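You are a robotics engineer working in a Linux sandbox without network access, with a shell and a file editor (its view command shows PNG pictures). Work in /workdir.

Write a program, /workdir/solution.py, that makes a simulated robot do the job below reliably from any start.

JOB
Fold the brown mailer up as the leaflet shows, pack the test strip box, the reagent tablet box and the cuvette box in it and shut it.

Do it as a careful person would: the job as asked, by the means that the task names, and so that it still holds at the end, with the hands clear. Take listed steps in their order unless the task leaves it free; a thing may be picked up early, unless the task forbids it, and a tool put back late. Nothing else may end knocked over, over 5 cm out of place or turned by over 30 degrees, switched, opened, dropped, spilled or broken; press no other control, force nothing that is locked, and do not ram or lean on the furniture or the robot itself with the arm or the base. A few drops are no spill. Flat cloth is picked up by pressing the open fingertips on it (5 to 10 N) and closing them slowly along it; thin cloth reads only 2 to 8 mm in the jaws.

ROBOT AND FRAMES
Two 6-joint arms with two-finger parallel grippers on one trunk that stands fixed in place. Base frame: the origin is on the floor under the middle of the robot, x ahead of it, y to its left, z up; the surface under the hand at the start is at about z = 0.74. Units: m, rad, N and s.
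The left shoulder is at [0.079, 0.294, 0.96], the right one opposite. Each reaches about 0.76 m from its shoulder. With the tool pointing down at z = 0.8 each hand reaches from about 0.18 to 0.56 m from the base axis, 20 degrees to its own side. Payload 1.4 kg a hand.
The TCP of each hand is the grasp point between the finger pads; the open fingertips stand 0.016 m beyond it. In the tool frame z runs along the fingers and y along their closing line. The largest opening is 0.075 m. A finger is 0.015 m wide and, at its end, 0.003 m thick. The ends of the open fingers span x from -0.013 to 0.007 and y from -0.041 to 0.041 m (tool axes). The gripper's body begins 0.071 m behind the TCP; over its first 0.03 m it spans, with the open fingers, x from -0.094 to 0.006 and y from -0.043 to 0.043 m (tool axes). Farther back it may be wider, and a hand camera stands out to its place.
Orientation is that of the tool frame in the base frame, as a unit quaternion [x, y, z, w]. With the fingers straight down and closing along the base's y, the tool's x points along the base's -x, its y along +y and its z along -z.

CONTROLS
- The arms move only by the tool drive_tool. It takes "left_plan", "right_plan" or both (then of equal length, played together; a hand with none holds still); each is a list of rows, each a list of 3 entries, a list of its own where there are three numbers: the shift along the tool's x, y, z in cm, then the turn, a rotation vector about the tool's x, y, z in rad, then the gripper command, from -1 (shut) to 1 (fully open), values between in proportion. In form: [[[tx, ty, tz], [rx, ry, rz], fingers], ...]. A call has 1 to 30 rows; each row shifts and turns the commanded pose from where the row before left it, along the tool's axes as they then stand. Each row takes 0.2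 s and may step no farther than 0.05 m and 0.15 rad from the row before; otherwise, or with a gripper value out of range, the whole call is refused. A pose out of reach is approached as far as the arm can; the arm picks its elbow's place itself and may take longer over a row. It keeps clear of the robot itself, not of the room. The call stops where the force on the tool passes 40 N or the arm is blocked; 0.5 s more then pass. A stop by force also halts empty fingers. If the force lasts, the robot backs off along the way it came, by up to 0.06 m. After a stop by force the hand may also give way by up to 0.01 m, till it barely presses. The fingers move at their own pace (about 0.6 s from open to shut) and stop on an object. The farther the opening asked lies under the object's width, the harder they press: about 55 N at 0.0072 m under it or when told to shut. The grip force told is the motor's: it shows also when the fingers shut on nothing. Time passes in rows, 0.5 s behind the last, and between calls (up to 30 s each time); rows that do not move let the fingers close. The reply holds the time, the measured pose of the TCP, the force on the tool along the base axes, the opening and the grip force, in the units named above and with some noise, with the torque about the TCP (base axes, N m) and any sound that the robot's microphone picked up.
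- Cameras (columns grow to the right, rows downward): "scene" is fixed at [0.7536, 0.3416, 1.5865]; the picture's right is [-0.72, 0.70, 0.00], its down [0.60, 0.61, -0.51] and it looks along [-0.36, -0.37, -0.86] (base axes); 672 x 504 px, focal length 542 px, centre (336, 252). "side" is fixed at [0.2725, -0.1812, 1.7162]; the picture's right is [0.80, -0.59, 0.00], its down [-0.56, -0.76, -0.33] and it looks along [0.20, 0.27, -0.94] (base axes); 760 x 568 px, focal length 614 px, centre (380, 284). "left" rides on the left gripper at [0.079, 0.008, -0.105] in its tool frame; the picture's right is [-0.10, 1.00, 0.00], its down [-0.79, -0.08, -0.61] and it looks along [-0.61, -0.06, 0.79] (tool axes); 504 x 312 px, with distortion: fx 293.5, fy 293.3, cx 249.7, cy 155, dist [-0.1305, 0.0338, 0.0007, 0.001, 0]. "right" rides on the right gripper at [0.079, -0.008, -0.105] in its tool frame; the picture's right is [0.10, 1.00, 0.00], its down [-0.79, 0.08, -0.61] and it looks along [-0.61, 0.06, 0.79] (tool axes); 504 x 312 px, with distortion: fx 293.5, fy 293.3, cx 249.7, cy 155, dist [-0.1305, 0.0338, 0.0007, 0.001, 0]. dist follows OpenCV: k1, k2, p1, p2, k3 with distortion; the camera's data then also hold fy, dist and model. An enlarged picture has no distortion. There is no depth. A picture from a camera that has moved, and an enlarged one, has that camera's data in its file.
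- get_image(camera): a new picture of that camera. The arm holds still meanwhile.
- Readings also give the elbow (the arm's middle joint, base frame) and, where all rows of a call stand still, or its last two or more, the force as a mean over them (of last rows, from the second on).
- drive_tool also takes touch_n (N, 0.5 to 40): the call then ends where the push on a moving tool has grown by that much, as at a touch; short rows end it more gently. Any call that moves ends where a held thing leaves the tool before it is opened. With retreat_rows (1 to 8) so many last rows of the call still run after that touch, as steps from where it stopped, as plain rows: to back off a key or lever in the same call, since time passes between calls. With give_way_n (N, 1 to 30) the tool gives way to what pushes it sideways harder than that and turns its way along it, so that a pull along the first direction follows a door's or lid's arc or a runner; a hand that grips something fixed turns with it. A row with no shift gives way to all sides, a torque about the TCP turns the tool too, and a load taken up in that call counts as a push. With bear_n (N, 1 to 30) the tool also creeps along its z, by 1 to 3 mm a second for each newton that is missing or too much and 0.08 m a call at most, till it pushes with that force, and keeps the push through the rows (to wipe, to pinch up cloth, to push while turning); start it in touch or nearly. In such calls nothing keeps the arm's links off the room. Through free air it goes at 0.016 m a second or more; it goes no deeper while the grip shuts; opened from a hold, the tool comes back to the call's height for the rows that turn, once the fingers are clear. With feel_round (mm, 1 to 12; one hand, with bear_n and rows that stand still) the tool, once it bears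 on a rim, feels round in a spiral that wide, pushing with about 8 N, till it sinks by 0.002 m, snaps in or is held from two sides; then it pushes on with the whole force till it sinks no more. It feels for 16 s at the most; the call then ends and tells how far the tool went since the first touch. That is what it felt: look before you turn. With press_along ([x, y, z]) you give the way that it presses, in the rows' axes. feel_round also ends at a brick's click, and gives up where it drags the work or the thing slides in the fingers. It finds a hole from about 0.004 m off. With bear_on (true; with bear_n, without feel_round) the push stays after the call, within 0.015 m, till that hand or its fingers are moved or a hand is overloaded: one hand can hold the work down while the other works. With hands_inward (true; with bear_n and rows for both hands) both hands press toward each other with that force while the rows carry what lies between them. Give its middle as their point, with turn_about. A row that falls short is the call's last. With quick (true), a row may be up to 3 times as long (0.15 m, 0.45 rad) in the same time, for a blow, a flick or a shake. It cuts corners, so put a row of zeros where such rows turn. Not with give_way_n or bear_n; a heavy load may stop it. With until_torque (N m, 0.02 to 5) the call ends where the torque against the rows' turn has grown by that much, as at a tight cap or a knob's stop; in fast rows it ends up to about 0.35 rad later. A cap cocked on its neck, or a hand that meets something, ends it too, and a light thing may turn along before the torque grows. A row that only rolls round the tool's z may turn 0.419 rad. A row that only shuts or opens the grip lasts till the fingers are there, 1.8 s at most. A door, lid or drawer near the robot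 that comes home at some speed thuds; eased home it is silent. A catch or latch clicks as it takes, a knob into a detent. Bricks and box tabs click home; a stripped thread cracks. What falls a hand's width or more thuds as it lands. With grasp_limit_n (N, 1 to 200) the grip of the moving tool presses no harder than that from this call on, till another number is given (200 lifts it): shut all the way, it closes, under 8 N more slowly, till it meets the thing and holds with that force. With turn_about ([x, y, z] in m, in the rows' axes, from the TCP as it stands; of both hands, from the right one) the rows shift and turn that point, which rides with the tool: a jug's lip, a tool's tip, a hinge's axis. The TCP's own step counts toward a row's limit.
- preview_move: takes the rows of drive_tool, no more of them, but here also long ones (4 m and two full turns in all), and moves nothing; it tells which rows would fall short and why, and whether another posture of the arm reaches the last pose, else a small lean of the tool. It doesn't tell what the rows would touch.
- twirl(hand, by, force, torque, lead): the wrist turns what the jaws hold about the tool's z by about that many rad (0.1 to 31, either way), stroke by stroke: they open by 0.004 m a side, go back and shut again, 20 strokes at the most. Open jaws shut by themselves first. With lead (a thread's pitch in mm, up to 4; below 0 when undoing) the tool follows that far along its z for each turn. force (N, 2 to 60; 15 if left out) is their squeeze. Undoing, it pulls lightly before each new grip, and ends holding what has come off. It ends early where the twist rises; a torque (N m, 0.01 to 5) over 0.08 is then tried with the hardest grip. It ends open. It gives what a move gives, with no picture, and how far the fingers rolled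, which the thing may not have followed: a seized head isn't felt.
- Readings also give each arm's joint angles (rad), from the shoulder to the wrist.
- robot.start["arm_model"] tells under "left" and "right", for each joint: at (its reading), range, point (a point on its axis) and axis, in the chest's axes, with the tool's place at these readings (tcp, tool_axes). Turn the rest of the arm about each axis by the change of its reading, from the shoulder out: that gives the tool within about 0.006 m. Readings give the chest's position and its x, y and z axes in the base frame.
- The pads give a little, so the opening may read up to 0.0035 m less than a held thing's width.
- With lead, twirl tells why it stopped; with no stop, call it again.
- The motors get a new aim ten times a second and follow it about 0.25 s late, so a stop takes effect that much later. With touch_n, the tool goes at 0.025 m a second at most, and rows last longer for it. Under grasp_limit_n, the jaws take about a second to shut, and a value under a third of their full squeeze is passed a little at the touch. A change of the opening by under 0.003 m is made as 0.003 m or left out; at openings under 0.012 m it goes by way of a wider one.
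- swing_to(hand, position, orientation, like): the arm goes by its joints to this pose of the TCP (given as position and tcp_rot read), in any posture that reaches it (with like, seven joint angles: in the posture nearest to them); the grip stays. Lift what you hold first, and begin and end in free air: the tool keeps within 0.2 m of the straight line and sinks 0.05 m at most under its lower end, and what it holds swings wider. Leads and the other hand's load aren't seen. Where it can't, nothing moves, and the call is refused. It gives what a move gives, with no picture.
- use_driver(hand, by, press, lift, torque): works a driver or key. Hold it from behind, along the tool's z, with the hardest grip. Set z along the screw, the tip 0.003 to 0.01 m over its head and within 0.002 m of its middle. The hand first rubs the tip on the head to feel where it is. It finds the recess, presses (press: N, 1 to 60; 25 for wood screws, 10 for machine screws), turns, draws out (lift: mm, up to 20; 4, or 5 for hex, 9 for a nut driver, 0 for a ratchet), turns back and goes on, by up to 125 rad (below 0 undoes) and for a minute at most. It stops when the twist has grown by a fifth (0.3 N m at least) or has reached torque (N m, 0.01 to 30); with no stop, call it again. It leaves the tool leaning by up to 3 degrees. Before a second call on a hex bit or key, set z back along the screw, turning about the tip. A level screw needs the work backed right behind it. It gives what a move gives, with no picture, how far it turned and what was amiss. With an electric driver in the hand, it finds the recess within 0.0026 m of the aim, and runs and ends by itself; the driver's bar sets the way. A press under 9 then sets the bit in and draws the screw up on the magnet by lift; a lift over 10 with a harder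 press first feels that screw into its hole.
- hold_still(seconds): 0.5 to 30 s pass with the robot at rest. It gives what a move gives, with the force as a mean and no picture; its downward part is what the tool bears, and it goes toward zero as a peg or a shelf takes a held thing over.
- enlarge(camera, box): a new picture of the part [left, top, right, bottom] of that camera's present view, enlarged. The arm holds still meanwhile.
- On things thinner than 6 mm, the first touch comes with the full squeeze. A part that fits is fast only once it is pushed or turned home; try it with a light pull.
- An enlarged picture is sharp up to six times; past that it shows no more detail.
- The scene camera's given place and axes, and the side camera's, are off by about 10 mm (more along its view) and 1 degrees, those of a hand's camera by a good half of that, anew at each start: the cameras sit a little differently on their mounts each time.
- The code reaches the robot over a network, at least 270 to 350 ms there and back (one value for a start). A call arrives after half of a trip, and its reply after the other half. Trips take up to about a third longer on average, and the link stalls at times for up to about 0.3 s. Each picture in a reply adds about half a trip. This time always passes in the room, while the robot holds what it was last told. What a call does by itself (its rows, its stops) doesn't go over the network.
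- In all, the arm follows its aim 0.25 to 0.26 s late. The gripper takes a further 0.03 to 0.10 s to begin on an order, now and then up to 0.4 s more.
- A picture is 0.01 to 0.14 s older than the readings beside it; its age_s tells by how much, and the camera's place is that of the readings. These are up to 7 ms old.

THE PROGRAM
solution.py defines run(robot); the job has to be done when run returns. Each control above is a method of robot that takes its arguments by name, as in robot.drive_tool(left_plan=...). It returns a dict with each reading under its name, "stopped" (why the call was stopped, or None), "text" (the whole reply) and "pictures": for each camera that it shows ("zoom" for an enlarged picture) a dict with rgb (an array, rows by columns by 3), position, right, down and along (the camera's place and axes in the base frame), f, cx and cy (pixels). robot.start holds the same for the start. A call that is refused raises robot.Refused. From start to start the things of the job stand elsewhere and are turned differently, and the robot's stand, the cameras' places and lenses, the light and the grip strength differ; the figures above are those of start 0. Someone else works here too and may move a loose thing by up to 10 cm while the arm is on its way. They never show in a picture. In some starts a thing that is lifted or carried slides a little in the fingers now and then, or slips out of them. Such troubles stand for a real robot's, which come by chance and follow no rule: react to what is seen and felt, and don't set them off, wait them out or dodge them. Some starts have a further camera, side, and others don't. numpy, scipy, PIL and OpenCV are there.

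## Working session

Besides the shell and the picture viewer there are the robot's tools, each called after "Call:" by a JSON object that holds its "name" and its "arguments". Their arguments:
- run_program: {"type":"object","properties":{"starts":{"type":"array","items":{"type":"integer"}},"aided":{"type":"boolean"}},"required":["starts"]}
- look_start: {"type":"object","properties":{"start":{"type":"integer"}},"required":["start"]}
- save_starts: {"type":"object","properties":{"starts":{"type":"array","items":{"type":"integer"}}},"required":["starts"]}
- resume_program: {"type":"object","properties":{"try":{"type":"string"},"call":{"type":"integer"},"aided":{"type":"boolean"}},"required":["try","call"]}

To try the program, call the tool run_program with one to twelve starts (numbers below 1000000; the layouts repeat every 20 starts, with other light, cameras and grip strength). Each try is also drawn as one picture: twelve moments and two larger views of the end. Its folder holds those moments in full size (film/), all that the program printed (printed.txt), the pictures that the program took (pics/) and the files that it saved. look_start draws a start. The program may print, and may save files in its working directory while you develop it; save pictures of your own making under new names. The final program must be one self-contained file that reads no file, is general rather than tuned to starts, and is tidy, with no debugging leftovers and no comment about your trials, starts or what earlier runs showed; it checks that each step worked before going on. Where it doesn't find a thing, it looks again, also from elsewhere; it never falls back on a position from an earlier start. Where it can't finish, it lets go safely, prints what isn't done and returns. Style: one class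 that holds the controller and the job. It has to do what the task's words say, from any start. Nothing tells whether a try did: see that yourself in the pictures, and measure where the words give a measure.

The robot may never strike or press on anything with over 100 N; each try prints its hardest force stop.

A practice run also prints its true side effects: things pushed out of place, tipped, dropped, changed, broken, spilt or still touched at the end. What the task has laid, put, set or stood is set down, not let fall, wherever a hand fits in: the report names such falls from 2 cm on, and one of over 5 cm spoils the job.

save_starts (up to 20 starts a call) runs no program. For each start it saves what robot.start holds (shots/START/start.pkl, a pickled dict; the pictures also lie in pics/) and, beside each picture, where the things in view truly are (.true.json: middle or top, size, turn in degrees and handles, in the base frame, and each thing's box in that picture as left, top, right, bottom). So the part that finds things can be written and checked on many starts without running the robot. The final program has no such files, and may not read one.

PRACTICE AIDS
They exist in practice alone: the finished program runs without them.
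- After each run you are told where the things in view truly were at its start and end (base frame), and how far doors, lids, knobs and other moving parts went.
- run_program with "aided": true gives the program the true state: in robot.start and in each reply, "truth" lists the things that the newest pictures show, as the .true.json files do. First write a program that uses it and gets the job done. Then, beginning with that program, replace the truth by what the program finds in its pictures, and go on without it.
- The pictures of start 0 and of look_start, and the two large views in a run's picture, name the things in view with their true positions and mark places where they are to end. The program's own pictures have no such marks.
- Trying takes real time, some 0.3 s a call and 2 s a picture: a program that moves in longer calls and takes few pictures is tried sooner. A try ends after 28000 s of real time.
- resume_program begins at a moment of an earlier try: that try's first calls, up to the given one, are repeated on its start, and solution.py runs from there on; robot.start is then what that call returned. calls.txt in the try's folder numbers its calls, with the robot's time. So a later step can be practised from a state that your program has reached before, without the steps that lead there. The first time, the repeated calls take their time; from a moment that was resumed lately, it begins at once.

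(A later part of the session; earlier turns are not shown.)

```bash
cd /workdir; sed -n 1,270p p4_job.py
```

```text
    def get_ready(self):
        """Finds the blank, calibrates both arms on it and measures the free table."""
        views = [self.view_of(name, picture) for name, picture in self.robot.start['pictures'].items()]
        for posture in OVERVIEW:
            score, self.place = find_blank(views + self.look_from([posture], place=BASE) + [self.look('scene')])
            if score > 0.3 and self.calibrate():
                self.free_depth = free_depth(self.look_from(OVERVIEW[:2], place=BASE), self.place)
                return
            views = []
        raise Trouble('the flat blank was not found')

    # ---- The small boxes

    def side_of(self, place):
        return 'left' if place[1] > 0 else 'right'

    def in_mailer_frame(self, place):
        return np.r_[(about(Z, -self.place[2]) @ (place - self.place))[:2], place[2] - self.place[2]]

    def rest(self, *hands):
        self.move(**{hand: stance(hand, *WATCH[0]) for hand in hands or HANDS})

    def close_look(self, name, place):
        """The place of a box as seen from close above, or None if it is not about there."""
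        hand, (u, v, _) = self.side_of(place), self.in_mailer_frame(place)
        k, within = SIDE[hand], self.folds['back'] > 45 and abs(v) < 190 and u < 100
        if within:
            tip = frame_of(self.place)[0] @ [min(u, 0) - 12, v + k * 15, 125] + [*self.place[:2], 0]
            options = [(tip, about(Z, self.place[2]) @ attitude(-k * 90, -8, 0), 30)]
        else:
            options = [backed(self.box_grip(place, k * heading, lean, OPEN), 115)
                       for lean in (0, -17, -33) for heading in (0, -45, 45, -90)]
        for station in options:
            if self.can_reach(hand, station):
                self.drive(hand, [station] * 2, place=BASE)
                found = [(score, seen) for score, seen in find_boxes(self.look(hand), name)
                         if score > 0.7 and np.linalg.norm((seen - place)[:2]) < 130]
                return max(found, key=lambda item: item[0])[1] if found else None
        return None

    def search(self):
        """For each box the likely places on the table, the likeliest first."""
        self.rest()
        views = self.look_from(SEARCH, place=BASE)
        self.rest()
        places = {}
        for name in BOXES:
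            found = [(score, place) for view in views for score, place in find_boxes(view, name)
                     if score > 0.35 and (place[0] < self.free_depth - 15 or abs(place[1]) > 240)]
            places[name] = [place for _, place in sorted(found, key=lambda item: -item[0])]
        return places

    def locate(self, name):
        """Looks for a box where it was last, then all over the table."""
        guesses = [self.boxes[name]] if name in self.boxes else []
        for _ in range(3):
            for guess in guesses[:4]:
                place = self.close_look(name, guess)
                if place is not None:
                    self.boxes[name] = place
                    return place
            found = self.search()
            self.boxes = {**{key: places[0] for key, places in found.items() if places}, **self.boxes}
            guesses = found[name]
        raise Trouble(f'the {name} was not found')

    def box_grip(self, place, heading, lean, opening=0, lift=0):
        """The station that holds a box across its width, with the wrist leaning along its length."""
        yaw = about(Z, heading)
        return np.array([*place[:2], 6 + lift]) + yaw @ U * lean / 4, yaw @ attitude(0, lean, 0), opening

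    def grips(self, hand, place, leans):
        """The headings and leans at which a hand can take a box."""
        heading = (place[2] + 90) % 180 - 90
        return [(turned, lean) for lean in leans for turned in (heading, heading - np.copysign(180, heading))
                if all(self.can_reach(hand, self.box_grip(place, turned, lean, lift=lift)) for lift in (0, 70))]

    def pick_up(self, hand, name, heading, lean):
        place, width = self.boxes[name], BOXES[name][1]
        self.drive(hand, [self.box_grip(place, heading, lean, width + 24, lift) for lift in (70, 25, 0)],
                   place=BASE, step=25)
        self.drive(hand, [self.box_grip(place, heading, lean)] * 6, place=BASE, grasp_limit_n=16)
        if abs(self.gap(hand) - width) > 5:
            raise Interrupted(f'the {name} was missed')

    def carry(self, hand, name, way, place):
        """Carries a box along these stations and sets it down at the last."""
        try:
            self.drive(hand, way, place=place, step=25)
        finally:
            self.boxes[name] = np.r_[self.pose(hand, BASE)[0][:2], 0]
        width = self.gap(hand)
        if width < BOXES[name][1] - 6:
            raise Interrupted(f'the {name} slipped out')
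        loose = (*way[-1][:2], width + 6)
        self.drive(hand, [loose] * 3 + [shifted(loose, 25 * Z), shifted(loose, [-5, 0, 90])], place=place,
                   step=25, grasp_limit_n=200)

    def park(self, name):
        """Moves a box to a free spot at the side of the table, with its length along x."""
        place = self.boxes[name]
        hand = self.side_of(place)
        others = [other[:2] for key, other in self.boxes.items() if key != name]
        spots = [np.array([x, SIDE[hand] * PARKED, 0]) for x in (380, 490, 430, 350, 460, 520, 335, 550)]
        plans = ((grip, spot) for grip in self.grips(hand, place, (0, -17, -33, 15)) for spot in spots
                 if all(np.linalg.norm(spot[:2] - other) > 92 for other in others)
                 and (0, grip[1]) in self.grips(hand, spot, grip[1:]))
        grip, spot = next(plans, (None, None))
        if not grip:
            raise Trouble(f'the {name} is out of reach')
        self.pick_up(hand, name, *grip)
        self.carry(hand, name, [self.box_grip(place, *grip, lift=30), self.box_grip(spot, 0, grip[1], lift=30),
                                self.box_grip(spot, 0, grip[1], lift=6), self.box_grip(spot, 0, grip[1])], BASE)

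    def clear_work_area(self):
        """Makes sure that no box lies where the blank or the hands will pass."""
        for name in BOXES:
            for _ in range(5):
                if abs(self.locate(name)[1]) > PARKED - 35:
                    break
                try:
                    self.park(name)
                except Interrupted:
                    self.let_go()
            else:
                raise Trouble(f'the {name} could not be moved aside')
        self.rest()

    def put_in(self, name, slot):
        place = self.boxes[name]
        hand = self.side_of(place)
        grip = next(iter(self.grips(hand, place, [-33])), None)
        if not grip:
            return self.park(name)
        self.pick_up(hand, name, *grip)
        rot, tilt = frame_of(self.place)[0], about(U, slot / 6)

        def over(v, lift, tilted=np.eye(3)):
            tip, tool, _ = self.box_grip((2, v), 0, -33, lift=lift)
            return rot @ tip + [*self.place[:2], 0], rot @ tilted @ tool, 0

        beside = SIDE[hand] * 200
        self.carry(hand, name, [self.box_grip(place, *grip, lift=30), over(beside, 30), over(beside * 0.8, 88),
                                *(over(slot, lift + abs(slot) / 18, tilt) for lift in (85, 30, 12, CARD))], BASE)

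    def pack(self, name, slot):
        for _ in range(6):
            u, v, _ = self.in_mailer_frame(self.locate(name))
            if abs(u) < 40 and abs(v) < 75:
                return self.rest()
            try:
                self.put_in(name, slot)
            except Interrupted:
                self.let_go()
        raise Trouble(f'the {name} could not be packed')

    # ---- The front and back walls

    def drag(self, goal, u, v):
        """Slides the mailer to goal under the fingertips, which press on it at u and at v on each side."""
        count = int(max(np.linalg.norm((goal - self.place)[:2]) / 10, abs(goal[2] - self.place[2]) / 4)) + 2
        ways, ends = {}, {}
        for hand, k in SIDE.items():
            path = [about(Z, place[2]) @ [u, k * v, 2] + [place[0], place[1], 0]
                    for place in np.linspace(self.place, goal, count)]
            tool = about(Z, (self.place[2] + goal[2]) / 2) @ attitude(k * 60, -6, k * 10)
            push = 12 * (0.35 * (path[-1] - path[0]) / (np.linalg.norm(path[-1] - path[0]) + 1) - Z)
            ways[hand] = ([(path[0] + z * Z, tool, 0) for z in (60, 6, 1)] + [(path[0], tool, 0, -12 * Z)]
                          + [(tip, tool, 0, push) for tip in path])
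            ends[hand] = ways[hand][-1]
        self.move(**ways, place=BASE)
        short = {hand: (ends[hand][0] - self.pose(hand, BASE)[0]) * [1, 1, 0] for hand in HANDS}
        self.move(**{hand: [(tip + 1.5 * short[hand], tool, 0, push)] * 2 + [(tip, tool, 0, -12 * Z)]
                     + [(tip + z * Z, tool, 0) for z in (2, 50)] for hand, (tip, tool, _, push) in ends.items()},
                  place=BASE)
        self.place = goal
        self.survey()

    def bring_to(self, least, most):
        """Sets the mailer straight in front of the robot, with its middle between these x."""
        def there():
            return least < self.place[0] < most and abs(self.place[1]) < 15 and abs(self.place[2]) < 4

        spot = (80, 120) if self.folds['back'] < 5 else (-10, 135)
        self.attempt(partial(self.drag, np.array([max(most - 8, (least + most) / 2), 0, 0]), *spot), there, 4)

    def prise(self, wall):
        """Lifts a flat wall a little: one finger holds its crease down, the other takes its edge up."""
        outward = U if wall == 'back' else -U

        def lever(angle, press, span, opening=0, share=0.0):
            rot, shift = panel_frames({wall: angle})[wall]
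            tool = rot @ turn(np.cross(Z, outward) * 3 / span) @ attitude(-90)
            across, force = closing_line(tool, rot @ outward), -press * Z
            edge = rot @ ((114.5 if opening else 112.5) * outward + 103 * V) + shift
            return (edge - 1.2 * Z - across * span / 2, tool, opening,
                    np.r_[force, np.cross(across * span * (share - 0.5), force)])

        ready, top = lever(0, 0, 63, 63), 37
        self.drive('left', [shifted(ready, 40 * Z), shifted(ready, 8 * Z)])
        self.drive('left', [shifted(ready, 1.5 * Z), lever(0, 32, 63, 63, 0.2)], step=5)
        self.drive('left', [lever(0, 32, 57, share=0.1)] * 6, grasp_limit_n=26)
        self.drive('left', [lever(angle, 32, 56) for angle in np.linspace(5, top, 7)], spin=4)
        self.wait(2)
        self.drive('left', lever(0.36 * top, 15, 56), spin=5)
        loose = lever(0.36 * top, 0, 63, 63)
        self.drive('left', [loose, loose, backed(loose, 50)], grasp_limit_n=200)
        self.survey({wall: 13, 'floor': 13} if wall == 'back' else {wall: 13})

    def holder(self, u, v, tool, press, pull=0):
        """The stations that bring shut fingertips down to hold the card, and those that lift them."""
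        on = (np.array([u, v, 2.0]), tool, 0)
        return ([backed(on, 50), shifted(on, 6 * Z), shifted(on, Z), (*on, -press / 2 * Z), (*on, [pull, 0, -press])],
                [shifted(on, 2 * Z), shifted(on, 10 * Z), backed(on, 50)])

    def lift_back(self):
        """Takes the lid's left wing between the open fingers and swings the back wall half up."""
        def fork(angle, push=0, out=0):
            tool, rot = about(-V, 15 + angle / 4) @ attitude(0, 0, 60), about(-V, angle)
            edge = [54, 138.5 + out, CARD / 2] + rot @ [131, 0, -CARD / 2]
            return (edge + 16 * tool[:, 2] - 6 * tool[:, 0] + 15 * closing_line(tool, Z), tool, 30,
                    push * rot @ [0, -0.4, 1])

        down, up = self.holder(-5, -30, attitude(90, -20, -30), 20)
        start = self.folds['back'] - 2.5
        self.move(stance('left', (140, 190, 90), (-45, 0, 30), 30), down[0])
        self.move(fork(start, out=35), down)
        self.move(fork(start), step=15)
        self.move([fork(angle, 2.2) for angle in np.linspace(start + 9, 110, 10)], step=20)
        self.wait(4)
        self.move([fork(angle) for angle in (95, 80, 65, 55)] + [fork(55, out=60)], step=20)
        self.move(right=up)
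        self.folds['floor'] = 0
        self.survey({'back': 51, 'left wing': 10})

    def overfold_front(self):
        """Pushes the front wall so far over that it springs back to upright."""
        def stick(angle, push=0, off=0):
            tool = attitude(np.interp(angle, [90, 140], [90, 125]), -18, -25)
            tip = [-54, 2, CARD / 2] + about(V, angle) @ [-np.interp(angle, [90, 115], [60, 50]), 0, -CARD / 2]
            return (tip + np.interp(angle, [90, 115], [10, 0]) * tool[:, 2] - (4 + off) * U, tool, 0,
                    push * about(V, max(angle, 45)) @ Z)

        down, up = self.holder(30, 0, attitude(-90, 8, 30), 26, -3)
        start = self.folds['front']
        self.move(down[0], shifted(stick(start, off=8), 50 * Z))
        self.move(down, stick(start, off=8))
        self.move(right=[stick(start, 3)] * 3, step=8)
        self.move(right=[stick(angle, 7.5) for angle in (20, 30, 45, 60, 75, 90, 105, 120, 130, 140, 146, 150, 150)
                         if angle > start], step=8)
        self.wait(6)
        self.move(right=[stick(angle) for angle in (130, 110, 90)] + [stick(75, off=5), backed(stick(75, off=5), 60)],
                  step=15)
        self.move(up)
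        self.survey({'front': 88, 'left front ear': -20, 'right front ear': -20})

    def overfold_back(self):
        """Draws the back wall and the lid so far over that they spring back to upright."""
        def stick(angle, radius, lean_u, lean_v, over=0, push=0, off=0):
            tool, rot = attitude(-90, lean_u, lean_v), about(-V, angle)
            return ([54, -20, CARD / 2] + rot @ [radius, 0, -CARD / 2] + over * tool[:, 2]
                    + (4 + off) * closing_line(tool, U), tool, 0, push * rot[:, 2])

        down, up = self.holder(0, -150, attitude(0, 0, -30), 20)
        start = self.folds['back']
        self.move(stance('left', (60, 120, 250), (-90, -35, 40), 0), stance('right', (-20, 190, 100), (0, 0, 30), 0))
        self.move(stick(start, 220, -35, 40, -20, off=12), down[0])
        self.move(stick(start, 220, -35, 40, 25, off=12), down)
        self.move([stick(angle, 220, -32, 37, 25, 1) for angle in np.linspace(start + 3, 88, 3)], step=20)
```

```bash
cd /workdir; sed -n 270,530p p4_job.py
```

```text
        self.move([stick(angle, 220, -32, 37, 25, 1) for angle in np.linspace(start + 3, 88, 3)], step=20)
        self.move([stick(100, 220, -15, 25, 25, 1.4), stick(112, 195, 0, 20, 0, 1.5), stick(125, 140, 0, 20, 0, 2.1),
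                   stick(135, 85, 0, 20, 0, 3.5)], step=15)
        self.move([stick(angle, 70, 0, 20, 0, 7) for angle in (143, 147, 147)], step=5)
        self.wait(6)
        self.move([stick(135, 85, 0, 20), stick(125, 140, 0, 20), stick(110, 195, 0, 20), stick(95, 220, -20, 30, 20),
                   stick(80, 220, -30, 35, 15), stick(80, 220, -30, 35, -25)], step=25)
        self.move(stance('left', (40, 170, 260), (-45, -10, 30)), up)
        self.survey({'back': 87, 'left back ear': -15, 'right back ear': -15})

    def raise_wall(self, wall, span, action, least):
        def lift():
            self.bring_to(*span)
            action()
        self.attempt(lift, lambda: self.folds[wall] > least)

    # ---- The ears and the side walls

    def vise(self, hand, opening=0, press=0, wall=None, tilt=0):
        """The station of a hand that pinches the front wall; tilt raises the mailer's far side so much."""
        k = SIDE[hand]
        bend = about(V, (self.folds['front'] if wall is None else wall) - 90)
        tip = [-54, k * 58, CARD / 2] + bend @ (32 * Z)
        pivot = k * (98 if self.folds[hand + ' outer'] > 45 else 228) * V
        roll = about(U, -k * np.degrees(tilt / (abs(pivot[1]) + 228)))
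        return roll @ (tip - pivot) + pivot, roll @ bend @ attitude(-k * 90, 0, k * 36), opening, -press * Z

    @contextlib.contextmanager
    def front_wall_held(self, hand):
        wide = self.vise(hand, 36)
        self.drive(hand, [backed(wide, 70), backed(wide, 35), wide])
        self.drive(hand, [self.vise(hand)] * 4)
        if not 0.5 < self.gap(hand) < 7:
            raise Interrupted('the front wall was missed')
        self.drive(hand, [self.vise(hand, wall=88, press=press) for press in (5, 14)])
        self.folds['front'] = 88
        self.survey(hands=[OTHER[hand]])
        yield
        loose = self.vise(hand, 30, wall=87)
        self.drive(hand, [self.vise(hand, wall=88), loose, loose, backed(loose, 80)])

    def fold_ear(self, hand, wall):
        name = f'{hand} {wall} ear'
        u, angles = (88, (80, -30, 33)) if wall == 'back' else (-88, (72, 2, 30))
        tool = stance(hand, 0, angles)[1]

        def stick(angle, off=5, push=0):
            tip, inward = on_panel(name, [u, SIDE[hand] * 133, -off], {**self.folds, name: angle})
            return tip, tool, 0, push * inward

        start = min(self.folds[name], 40)
        behind = stick(start, 26)
        self.drive(hand, [backed(behind, 90), backed(behind, 40), behind])
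        self.drive(hand, [stick(angle, push=2.8) for angle in np.linspace(start, 142, 12)], step=12)
        self.wait(5)
        self.drive(hand, [stick(angle) for angle in (120, 100, 80, 62)] + [backed(stick(62), 90)], step=20)

    def fold_ears(self, hand):
        def fold():
            with self.front_wall_held(OTHER[hand]):
                for wall, name in ears.items():
                    if self.folds[name] < 55:
                        self.fold_ear(hand, wall)
            self.survey(dict.fromkeys(ears.values(), 82))

        ears = {wall: f'{hand} {wall} ear' for wall in ('back', 'front')}
        self.attempt(fold, lambda: all(self.folds[name] >= 55 for name in ears.values()))

    def nudge_back_wall(self, hand):
        """Pushes the back wall upright from behind, so that its ear lies low."""
        def stick(u, v, z, push=0):
            return stance(hand, (u, v, z), (0, 0, 58), 0, -push * U)

        self.drive(hand, [stick(60, 200, 90), stick(92, 150, 50), stick(92, 80, 38)])
        self.drive(hand, [stick(66, 80, 40, 2), stick(60, 80, 40, 5), stick(60, 80, 40, 5)], step=10)
        self.drive(hand, [stick(80, 80, 40), stick(80, 170, 60)])

    def roll_side(self, hand):
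        """Stands a side wall up, rolls its inner wall over the ears and snaps the tabs into their slots."""
        k, other, way = SIDE[hand], OTHER[hand], []
        for v, z, lean_u, lean_v, opening, push_v, push_z in SIDE_ROLL:
            tool = about(U, -k * lean_v) @ attitude(0, lean_u, 0)
            way.append(([-8, k * v, z] + k * tool[:, 1] * opening / 2, tool, opening, [0, k * push_v, push_z]))

        def astride(v, z, opening=0, press=0):
            return stance(hand, (-8, v, z), (0, -28, 0), opening, -press * Z)

        with self.front_wall_held(other):
            self.nudge_back_wall(hand)
            self.move(**{hand: [shifted(way[0], [0, k * 45, 62]), shifted(way[0], [0, k * 45, 2])],
                         other: [self.vise(other, wall=90), self.vise(other, wall=92, tilt=40)]})
            self.drive(hand, way[0])
            self.drive(other, [self.vise(other, wall=90), self.vise(other, wall=91, press=15)], step=5)
            self.drive(hand, way[1:6], step=15)
            for part in (way[6:8], way[8:10], way[10:12], way[12:]):
                self.drive(hand, part, step=10)
            self.drive(hand, [astride(86, 22, 32)] * 2)
            for squeeze in (18, 22, 26):
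                self.drive(hand, [astride(93, 23)] * 6, grasp_limit_n=squeeze)
                if self.gap(hand) < 11:
                    break
            for z, press in ((22, 10), (20, 16), (17, 20), (14, 22), (11, 22)):
                self.drive(hand, [astride(94, z, 0, press)] * 2)
                if 'click' in self.reading['text']:
                    break
            self.drive(hand, [astride(94, self.pose(hand)[0][2] + 2)] * 2)
            self.drive(hand, [astride(94, 14, 20)] * 2, grasp_limit_n=200)
            self.drive(hand, backed(astride(95, 10, 22), 100))
        self.folds.update({f'{hand} top': 82, f'{hand} back ear': 90, f'{hand} front ear': 90, 'back': 90})
        self.survey({f'{hand} outer': 90, f'{hand} inner': 98})

    def side_is_up(self, hand):
        return self.folds[hand + ' outer'] > 75 and self.folds[hand + ' inner'] > 60

    # ---- The lid

    @contextlib.contextmanager
    def lid_held(self, hand):
        def jaws(opening):
            return stance(hand, (54, 72, 118), (-90, 0, 70), opening)

        self.drive(hand, [shifted(backed(jaws(40), 110), [-40, 0, 20]), backed(jaws(40), 100), backed(jaws(40), 40),
                          jaws(40)])
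        self.drive(hand, [jaws(0)] * 4)
        if not 0.5 < self.gap(hand) < 7:
            raise Interrupted('the lid was missed')
        self.folds['lid'] = 0
        yield
        self.drive(hand, [jaws(24)] * 3 + [backed(jaws(24), 100)])

    def fold_flap(self, hand):
        def stick(angle, off=5, push=0):
            tip, inward = on_panel('flap', [263, 0, -off], {**self.folds, 'flap': angle})
            lean = np.interp(angle, [0, 90, 130], [-5, -20, -35])
            return tip, stance(hand, 0, (-90, lean, 45))[1], 0, push * inward

        behind = stick(0, 20)
        self.drive(hand, [shifted(behind, [-30, SIDE[hand] * 120, 30]), backed(behind, 45), behind])
        self.follow(hand, [stick(angle, push=6.5) for angle in (*range(0, 112, 15), 112, 112)],
                    self.rider(OTHER[hand], [54, 0, 167]))
        self.wait(5)
        self.drive(hand, [stick(angle) for angle in (97, 80, 63, 47)] + [backed(stick(47), 90)], step=20)
        self.drive(hand, stance(hand, (20, 210, 200), (0, 0, 48)))

    def fold_wing(self, hand, top):
        name = hand + ' wing'

        def stick(angle, off=5, push=0):
            tip, inward = on_panel(name, [163, SIDE[hand] * 124, -off], {**self.folds, name: angle})
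            lean = np.interp(angle, [0, 60, 150], [10, 0, -14])
            return tip, stance(hand, 0, (78, lean, 50))[1], 0, push * inward

        start = min(self.folds[name], 40)
        behind, drift = stick(start, 22), self.rider(OTHER[hand], [54, SIDE[hand] * 87, 110])
        self.drive(hand, [backed(behind, 110), backed(behind, 45), behind])
        self.drive(hand, [stick(angle, push=4.5) for angle in np.linspace(start, top - 25, 11)], step=12)
        self.follow(hand, [stick(angle, push=4) for angle in (top - 12, top, top, top)], drift)
        self.wait(5)
        self.drive(hand, [stick(angle) for angle in (120, 100, 80, 62)] + [backed(stick(62), 90)], step=20)

    def fold_flap_and_right_wing(self):
        with self.lid_held('left'):
            if self.folds['flap'] < 45:
                self.fold_flap('right')
                self.survey({'flap': 64}, hands=['right'])
            if self.folds['right wing'] < 60:
                self.fold_wing('right', 155)
        self.survey({'flap': 64, 'right wing': 88})

    def fold_left_wing(self):
        with self.front_wall_held('right'):
            self.fold_wing('left', 160)
        self.survey({'left wing': 88})

    def shut(self):
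        """Brings the lid down in the open fingers, tucks the flap in and presses the lid home."""
        def cradle(lid, flap, along, lean, push_u=0, push_z=0, slack=0):
            folds, tool = {'back': 90, 'lid': lid, 'flap': flap}, attitude(90, lean, -25)
            across, on_flap = closing_line(tool, U), on_panel('flap', [220 + along, 15, 0], folds)[0]
            corner, inward = on_panel('lid', [220, 0, 0], folds)
            opening = (corner - on_flap) @ inward / (across @ inward) + slack
            return on_flap + across * opening / 2 + 2.5 * Z, tool, opening, [push_u, 0, push_z]

        def presser(lid, opening):
            tool, tip = attitude(90, -25, -25), on_panel('lid', [200, 15, -1], {'back': 90, 'lid': lid})[0]
            return tip - closing_line(tool, U) * opening / 2 + 2.5 * Z, tool, opening, -6 * Z

        def backstop(u=63, v=28, z=42, push=0):
            return stance('left', (u, v, z), (0, 0, 58), 0, -push * U)

        first = cradle(0, 100, 22, -4, 0, -7, 5)
        self.move([backstop(70, 230, 90), backstop(95, 150, 50), backstop(85), backstop()],
                  [([-40, -110, 230], *first[1:3]), shifted(first, [0, -10, 40]), shifted(first, 22 * Z)])
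        self.move(right=first, step=5)
        for lid, push_u, push_z in ((5, -1.5, -8), (12, -1.5, -7), (20, -1, -5.5), (30, -0.8, -4), (40, -0.5, -3.5),
                                    (48, 0, -3)):
            self.move(right=cradle(lid, max(101 - lid, 74), 22, -4, push_u, push_z), step=5)
        for tuck in ((50, 80, 26, -12, 1, -3.5), (52, 92, 30, -20, 2.5, -4), (53, 104, 32, -25, 4, -4.5),
                     (54, 113, 32, -25, 4.7, -4.8), (60, 113, 30, -25, 4.7, -4.8), (66, 112, 24, -25, 5, -5)):
            self.move([backstop(push=max(tuck[4] - 1.5, 0))] * 2, [cradle(*tuck)] * 2, step=4)
        for lid, opening in ((68, 42), (72, 52), (78, 56), (84, 56), (88, 56), (90, 56), (91, 56)):
            self.move(right=[presser(lid, opening)] * 2, step=4)
        self.wait(6)
        last = presser(91, 56)
        self.move([backstop(90, 60, 45), backstop(90, 220, 100)],
                  [shifted(last, 8 * Z), shifted(last, [-30, -120, 100])], step=15)
        self.wait(3)
        self.folds.update({'left wing': 90, 'right wing': 90})
        self.survey({'lid': 90, 'flap': 90})

    # ---- The job

    def steps(self):
        """The job's steps in their order, each with what it does."""
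        def prise_back():
            most = min(362, self.free_depth - 279)
            self.raise_wall('back', (most - 30, most), partial(self.prise, 'back'), 8)

        yield 'find the mailer', self.get_ready
        yield 'make room for folding', self.clear_work_area
        yield 'prise the back wall up', prise_back
        yield 'lift the back wall', partial(self.attempt, self.lift_back, lambda: self.folds['back'] > 38)
        yield 'prise the front wall up', partial(self.raise_wall, 'front', (338, 366), partial(self.prise, 'front'), 8)
        yield 'fold the front wall', partial(self.raise_wall, 'front', (386, 402), self.overfold_front, 75)
        yield 'fold the back wall', partial(self.attempt, self.overfold_back, lambda: self.folds['back'] > 74)
        for hand in HANDS:
            yield f'fold the {hand} ears in', partial(self.fold_ears, hand)
        for hand in HANDS:
            yield f'roll the {hand} wall', partial(self.attempt, partial(self.roll_side, hand),
                                                   partial(self.side_is_up, hand))
        for name, slot in zip(BOXES, (53, 0, -53)):
            yield f'pack the {name}', partial(self.pack, name, slot)
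        yield 'fold the flap and the right wing', partial(
            self.attempt, self.fold_flap_and_right_wing,
            lambda: self.folds['flap'] >= 45 and self.folds['right wing'] >= 60)
        yield 'fold the left wing', partial(self.attempt, self.fold_left_wing, lambda: self.folds['left wing'] >= 60)
        yield 'shut the lid', partial(self.attempt, self.shut, lambda: self.folds['lid'] > 84, 1)

    def do_job(self):
        steps = list(self.steps())
        for number, (text, step) in enumerate(steps):
            try:
                step()
            except (Trouble, self.robot.Refused) as trouble:
                self.let_go()
                print(f'Could not {text}: {trouble}. Not done:', ', '.join(text for text, _ in steps[number:]))
                return
        print('The mailer is folded, packed and shut.')


def run(robot):
    MailerPacker(robot).do_job()
```

```bash
cd /workdir; cat p2_vision.py
```

```text
def rim_samples(spacing=4.0):
    """For each panel, points along the top and bottom of its outline and the outline's direction."""
    samples = {}
    for name, panel in PANELS.items():
        corners = np.array(panel[3], float)
        points, ways = [], []
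        for a, b in zip(corners, np.roll(corners, -1, 0)):
            length = np.linalg.norm(b - a)
            count = max(1, round(length / spacing))
            for k in range(count):
                for z in (0, CARD):
                    points.append([*(a + (b - a) * (k + 0.5) / count), z])
                    ways.append([*((b - a) / length), 0])
        solid = np.array([[*corner, z] for corner in corners for z in (0, CARD)])
        samples[name] = np.array(points), np.array(ways), solid
    return samples


RIMS = rim_samples()


def to_pixels(view, points):
    """Pixels of points that are given in the camera's own axes."""
    xy = points[:, :2] / np.maximum(points[:, 2:], 1e-3)
    if view.get('dist') is not None:
        k1, k2, p1, p2 = view['dist'][:4]
        r2 = np.minimum((xy ** 2).sum(1, keepdims=True), 1.6)
        x, y = xy[:, :1], xy[:, 1:]
        xy = xy * (1 + k1 * r2 + k2 * r2 * r2) + np.c_[2 * p1 * x * y + p2 * (r2 + 2 * x * x),
                                                       p1 * (r2 + 2 * y * y) + 2 * p2 * x * y]
    return xy * [view['f'], view.get('fy', view['f'])] + [view['cx'], view['cy']]


def project(view, points):
    return to_pixels(view, (np.atleast_2d(points) - view['eye']) @ view['rot'].T)


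def nudged(view, change):
    """The view with its camera turned about a point in front of it, and shifted."""
    rot = turn(change[:3]) @ view['rot']
    pivot = view['eye'] + view['depth'] * view['rot'][2]
    return {**view, 'rot': rot, 'eye': pivot - rot.T @ (view['depth'] * Z + change[3:])}


def sample(image, pixels):
    pixels = pixels.astype(np.float32)
    return cv2.remap(image, pixels[..., 0], pixels[..., 1], cv2.INTER_LINEAR, borderMode=cv2.BORDER_CONSTANT)


def own_fingers(rgb):
    """Where a hand camera's picture shows the dark gripper it rides on."""
    light = cv2.GaussianBlur(rgb.max(2).astype(np.float32), (0, 0), 1)
    dark = (light < 0.22 * np.percentile(light, 85)).astype(np.uint8)
    dark[:100] = 0
    dark[-3:] = 1
    labels = cv2.connectedComponents(dark)[1]
    return cv2.dilate((labels == labels[-1, 0]).astype(np.uint8), np.ones((7, 7))) > 0


def brownness(rgb):
    """1 on brown card, -1 on the blue table and about 0 on grey things, in light and in shadow."""
    smooth = cv2.GaussianBlur(rgb.astype(np.float32), (0, 0), 0.7)
    red, blue, light = smooth[..., 0], smooth[..., 2], smooth.mean(2)
    hue = (red - blue) / (red + blue + 12)
    lit = light > 0.8 * np.percentile(light, 60)
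    card, table = hue[lit & (hue > 0.08)], hue[lit & (hue < -0.08)]
    high = np.median(card) if len(card) > 200 else 0.22
    low = np.median(table) if len(table) > 200 else -0.22
    return np.clip((hue - (high + low) / 2) / (0.3 * (high - low)), -1, 1).astype(np.float32)


def box_colour(view, name):
    """Where a view has the colour of this box, judged against the colour of the table."""
    logs = np.log(cv2.GaussianBlur(view['rgb'].astype(np.float32), (0, 0), 0.7) + 8)
    table = logs[view['brown'] < -0.5]
    table = table if len(table) > 200 else logs.reshape(-1, 3)
    logs -= np.median(table[table[:, 1] >= np.median(table[:, 1])], 0)
    warmth, redness, light = logs[..., 0] - logs[..., 2], logs[..., 0] - logs[..., 1], logs.mean(2)
    if name == 'test strip box':
        mask = (redness > 0.6) & (redness + 0.35 * light > 0.5)
    elif name == 'reagent tablet box':
        mask = warmth < -0.3
    else:
        mask = (warmth > 0.17) & (warmth < 0.5) & (light > -0.25) & (2 * warmth + light > 0.6)
    mask = cv2.morphologyEx((mask & (view['hidden'] == 0)).astype(np.uint8), cv2.MORPH_OPEN, np.ones((2, 2)))
    mask = cv2.morphologyEx(mask, cv2.MORPH_CLOSE, np.ones((3, 3)))
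    return cv2.morphologyEx(mask, cv2.MORPH_OPEN, np.ones((4, 4)))


def find_boxes(view, name):
    """Score (1 at best) and place of each patch of a view that may be this box, lying flat."""
    length, width, height = BOXES[name]
    foot = height * (0.7 if name == 'cuvette box' else 0.4)
    corners = np.array([(u * length / 2, v * width / 2, z) for u in (1, -1) for v in (1, -1) for z in (foot, height)])

    def outline(place):
        rot, origin = frame_of(place)
        return cv2.convexHull(project(view, corners @ rot.T + origin).astype(np.float32))

    def overlap(place):
        model = outline(place)
        both = cv2.intersectConvexConvex(model, patch)[0]
        return both / (cv2.contourArea(model) + cv2.contourArea(patch) - both)

    found = []
    for contour in cv2.findContours(box_colour(view, name), cv2.RETR_EXTERNAL, cv2.CHAIN_APPROX_SIMPLE)[0]:
        patch = cv2.convexHull(contour.astype(np.float32))
        if cv2.contourArea(contour) < max(120, 0.55 * cv2.contourArea(patch)):
            continue
        middle = on_level(view, (patch.min(0) + patch.max(0)).ravel() / 2, (foot + height) / 2)
        if not (100 < middle[0] < 800 and abs(middle[1]) < 620):
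            continue
        place = max((np.r_[middle, yaw] for yaw in range(-90, 90, 10)), key=overlap)
        for step in (4, 2, 2, 1, 1, 0.5):
            for unit in np.eye(3):
                place = max((place + k * step * unit for k in (0, -1, 1, -2, 2)), key=overlap)
        found.append((overlap(place), place))
    return found


def on_level(view, pixel, height):
    """The x and y at which a pixel's ray comes down to this height over the table."""
    ray = Z.copy()
    for _ in range(12):
        ray[:2] += (pixel - to_pixels(view, ray[None])[0]) / view['f']
    ray = ray @ view['rot']
    return (view['eye'] + ray * (TABLE + height - view['eye'][2]) / min(ray[2], -1e-3))[:2]


def from_above(view, xs, ys):
    """A view's brownness, laid out on a grid on the table; 0 where unseen."""
    points = np.stack([*np.meshgrid(xs, ys, indexing='ij'), np.full((len(xs), len(ys)), TABLE)], -1)
    seen = (points.reshape(-1, 3) - view['eye']) @ view['rot'].T
    pixels = np.where(seen[:, 2:] > 20, to_pixels(view, seen), -9)
    return sample(view['brown'], pixels.reshape(len(xs), len(ys), 2))


def footprint(place, xs, ys):
    """Which cells of a grid on the table the flat blank covers."""
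    mask = np.zeros((len(xs), len(ys)), np.uint8)
    for panel in PANELS.values():
        corners = np.array(panel[3]) @ about(Z, place[2])[:2, :2].T + place[:2]
        cells = (corners - [xs[0], ys[0]])[:, ::-1] / (xs[1] - xs[0])
        cv2.fillConvexPoly(mask, np.round(cells * 16).astype(np.int32), 1, shift=4)
    return mask


def find_blank(views):
    """The score (1 at best) and place at which the flat blank covers card and has table around it."""
    xs, ys, around = np.arange(0, 900, 6.0), np.arange(-600, 600, 6.0), np.arange(-318, 319, 6.0)
    charts = np.array([from_above(view, xs, ys) for view in views])
    chart = (charts.sum(0) / (np.abs(charts).sum(0) + 0.2)).astype(np.float32)
    best = -1, None
    for yaw in range(-180, 180, 4):
        inside = footprint(np.array([0, 0, yaw]), around, around)
        ring = cv2.dilate(inside, np.ones((9, 9))) - inside
        score = cv2.filter2D(chart, -1, (inside / inside.sum() - ring / ring.sum()) / 2,
                             borderType=cv2.BORDER_CONSTANT)
        row, col = np.unravel_index(score.argmax(), score.shape)
        if score[row, col] > best[0]:
            best = score[row, col], np.array([xs[row], ys[col], yaw])
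    return best


def free_depth(views, place):
    """Up to which x the table is free behind the flat blank."""
    xs, ys = np.arange(place[0], 900, 4.0), np.arange(-90, 90, 4.0)
    table = np.any([from_above(view, xs, ys) < -0.5 for view in views], 0)
    free = (table | (cv2.dilate(footprint(place, xs, ys), np.ones((7, 7))) > 0)).mean(1) > 0.5
    return xs[np.argmin(np.r_[free[:-1], False])]


def placed_frames(place, folds):
    rot, origin = frame_of(place)
    return {name: (rot @ r, rot @ t + origin) for name, (r, t) in panel_frames(folds).items()}


def silhouette(view, frames):
    """The mailer's outline in a view: panel numbers, points in their panels, pixels, outward normals."""
    height, width = view['rgb'].shape[:2]
    mask = np.zeros((height * 4, width * 4), np.uint8)
    parts = []
    for number, (name, (points, ways, solid)) in enumerate(RIMS.items()):
        rot = view['rot'] @ frames[name][0]
        shift = view['rot'] @ (frames[name][1] - view['eye'])
        seen = points @ rot.T + shift
        hull = np.r_[seen, solid @ rot.T + shift]
        hull = hull[hull[:, 2] > 15]
        if len(hull) > 2:
            corners = np.clip((to_pixels(view, hull) + 0.5) * 4, -2e4, 2e4).astype(np.int32)
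            cv2.fillConvexPoly(mask, cv2.convexHull(corners), 1)
        parts.append((np.full(len(points), number), points, seen, seen + 0.5 * ways @ rot.T))
    numbers, points, seen, ahead = map(np.concatenate, zip(*parts))
    pixels = to_pixels(view, seen)
    along = to_pixels(view, ahead) - pixels
    normals = along[:, ::-1] * [1, -1] / (np.linalg.norm(along, axis=1, keepdims=True) + 1e-9)

    def covered(distance):
        return sample(mask, ((pixels + normals * distance + 0.5) * 4 - 0.5)[None])[0] > 0

    normals[covered(2) & ~covered(-2)] *= -1
    keep = (seen[:, 2] > 20) & (pixels > 5).all(1) & (pixels < [width - 6, height - 6]).all(1)
    keep &= ~covered(0.7) & ~covered(3) & ~covered(5) & covered(-2) & covered(-5)
    return numbers[keep], points[keep], pixels[keep], normals[keep]


def covered_card(views, place, folds):
    """How many more pixels of card than of table the mailer would cover in the views."""
    solids = [RIMS[name][2] @ rot.T + shift for name, (rot, shift) in placed_frames(place, folds).items()]
    corners, ends, total = np.concatenate(solids), np.cumsum([len(solid) for solid in solids])[:-1], 0
    for view in views:
        seen = (corners - view['eye']) @ view['rot'].T
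        pixels = np.clip(to_pixels(view, seen) * 8, -2e5, 2e5).astype(np.int32)
        brown = view['brown'][::2, ::2]
        mask = np.zeros(brown.shape, np.uint8)
        for panel, ahead in zip(np.split(pixels, ends), np.split(seen[:, 2] > 15, ends)):
            if ahead.sum() > 2:
                cv2.fillConvexPoly(mask, cv2.convexHull(panel[ahead]), 1, shift=4)
        total += 4 * brown[mask > 0].sum()
    return total


def rough_fit(views, place, folds, creases=()):
    """Tries the creases' angles and the place, one at a time, for what covers the card best."""
    def state(x):
        return place + x[:3], {**folds, **{name: folds.get(name, 0) + x[3 + k] for k, name in enumerate(creases)}}

    def score(x):
        return covered_card(views, *state(x)) - len(views) * (4 * np.abs(x[:3]).sum() + np.abs(x[3:]).sum())

    x = np.zeros(3 + len(creases))
    for step in (8, 4, 2):
        for k, unit in enumerate(np.eye(len(x))):
            if k < 3:
                changes = np.arange(-4, 5) * step * (0.4 if k == 2 else 1)
            else:
                now = folds.get(creases[k - 3], 0) + x[k]
                changes = np.r_[0, np.arange(-40, 125, 2 * step) - now]
            x = max((x + change * unit for change in changes), key=score)
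    return state(x)


def card_edges(brown, pixels, normals, reach):
    """How far along each normal the card gives way to the table, and where it clearly does."""
    steps = np.arange(-reach - 4, reach + 4.1, 0.5)
    profile = sample(brown, pixels[:, None] + normals[:, None] * steps[None, :, None])
    sums = np.cumsum(np.pad(profile, ((0, 0), (1, 0))), 1)
    at, rows = np.arange(8, len(steps) - 8), np.arange(len(pixels))
    inside, outside = (sums[:, at] - sums[:, at - 8]) / 8, (sums[:, at + 1] - sums[:, at + 9]) / 8
    score = np.where((inside > 0.35) & (outside > 0.35), inside + outside - 0.3 * (steps[at] / reach) ** 2, -9)
    best = score.argmax(1)
    near = profile[rows[:, None], at[best][:, None] + np.arange(-3, 4)]
    return steps[at[best]] + 0.25 * near.sum(1), score[rows, best] > 0.8


def fit_mailer(views, place, folds, place_doubt, fold_doubts=None, camera_doubt=(0.2, 0.7), reach=30):
    """Moves the mailer, its creases and the cameras, each within its doubt, till the outline fits."""
    names = list(fold_doubts or {})
    doubt = np.r_[place_doubt, [fold_doubts[name] for name in names],
                  np.tile(np.repeat([np.radians(camera_doubt[0]), camera_doubt[1]], 3), len(views))]
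    first = 3 + len(names)

    def state(z):
        x = z * doubt
        bent = {**folds, **{name: folds.get(name, 0) + x[3 + k] for k, name in enumerate(names)}}
        return place + x[:3], bent, [nudged(view, x[first + 6 * k:][:6]) for k, view in enumerate(views)]

    def misses(z):
        where, bent, cameras = state(z)
        rots, shifts = map(np.array, zip(*placed_frames(where, bent).values()))
        return np.concatenate([
            ((project(camera, np.einsum('nij,nj->ni', rots[numbers], points) + shifts[numbers]) - found)
             * normals).sum(1) for camera, (numbers, points, found, normals) in zip(cameras, matches)])

    z = np.zeros(len(doubt))
    for span in [s for s in (48, 36, 24, 16, 10, 6) if s <= reach * 1.2] + [4, 3, 3]:
        where, bent, cameras = state(z)
        frames, matches, expected = placed_frames(where, bent), [], []
        for camera in cameras:
            numbers, points, pixels, normals = silhouette(camera, frames)
            if len(pixels):
                offset, clear = card_edges(camera['brown'], pixels, normals, span)
                expected.append(numbers[~sample(camera['hidden'], pixels[None])[0].astype(bool)])
            else:
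                offset, clear = np.zeros(0), np.zeros(0, bool)
            matches.append((numbers[clear], points[clear], (pixels + normals * offset[:, None])[clear],
                            normals[clear]))
        if sum(len(match[0]) for match in matches) < 12:
            return None
        miss = misses(z)
        slope = np.stack([(misses(z + 1e-3 * e) - miss) / 1e-3 for e in np.eye(len(z))], 1)
        for k in range(5):
            scale = max(span / (3 + 1.5 * k), 0.7)
            weight = 0.25 / (scale ** 2 + miss ** 2)
            information = slope.T @ (slope * weight[:, None]) + np.eye(len(z))
            step = -np.linalg.solve(information, slope.T @ (weight * miss) + z)
            z, miss = z + step, miss + slope @ step
    where, bent, cameras = state(z)
    good = np.concatenate([match[0] for match in matches])[np.abs(miss) < 1.5]
    return {'place': where, 'folds': bent, 'views': cameras,
            'spread': np.linalg.inv(information) * np.outer(doubt, doubt),
            'found': dict(zip(PANELS, np.bincount(good, minlength=len(PANELS)))),
            'expected': dict(zip(PANELS, np.bincount(np.concatenate(expected), minlength=len(PANELS)))),
            'count': len(good)}


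def fingertip_pixel(light, guess):
    """The end of the dark finger that points up near this pixel."""
    col, row = np.round(guess).astype(int)
    window = cv2.resize(light[row - 30:row + 30, col - 28:col + 28], None, fx=4, fy=4,
                        interpolation=cv2.INTER_CUBIC)
    dark = window < (np.percentile(window, 5) + np.median(window[:100])) / 2
    _, labels, stats, _ = cv2.connectedComponentsWithStats(dark.astype(np.uint8))
    finger = labels == 1 + stats[1:, cv2.CC_STAT_AREA].argmax()
    top = min(np.argmax(finger.sum(1) >= 8), len(finger) - 13)
    return np.array([(np.flatnonzero(finger[top + 12]).mean() + 0.5) / 4 + col - 28.5, top / 4 + row - 30.5])
```

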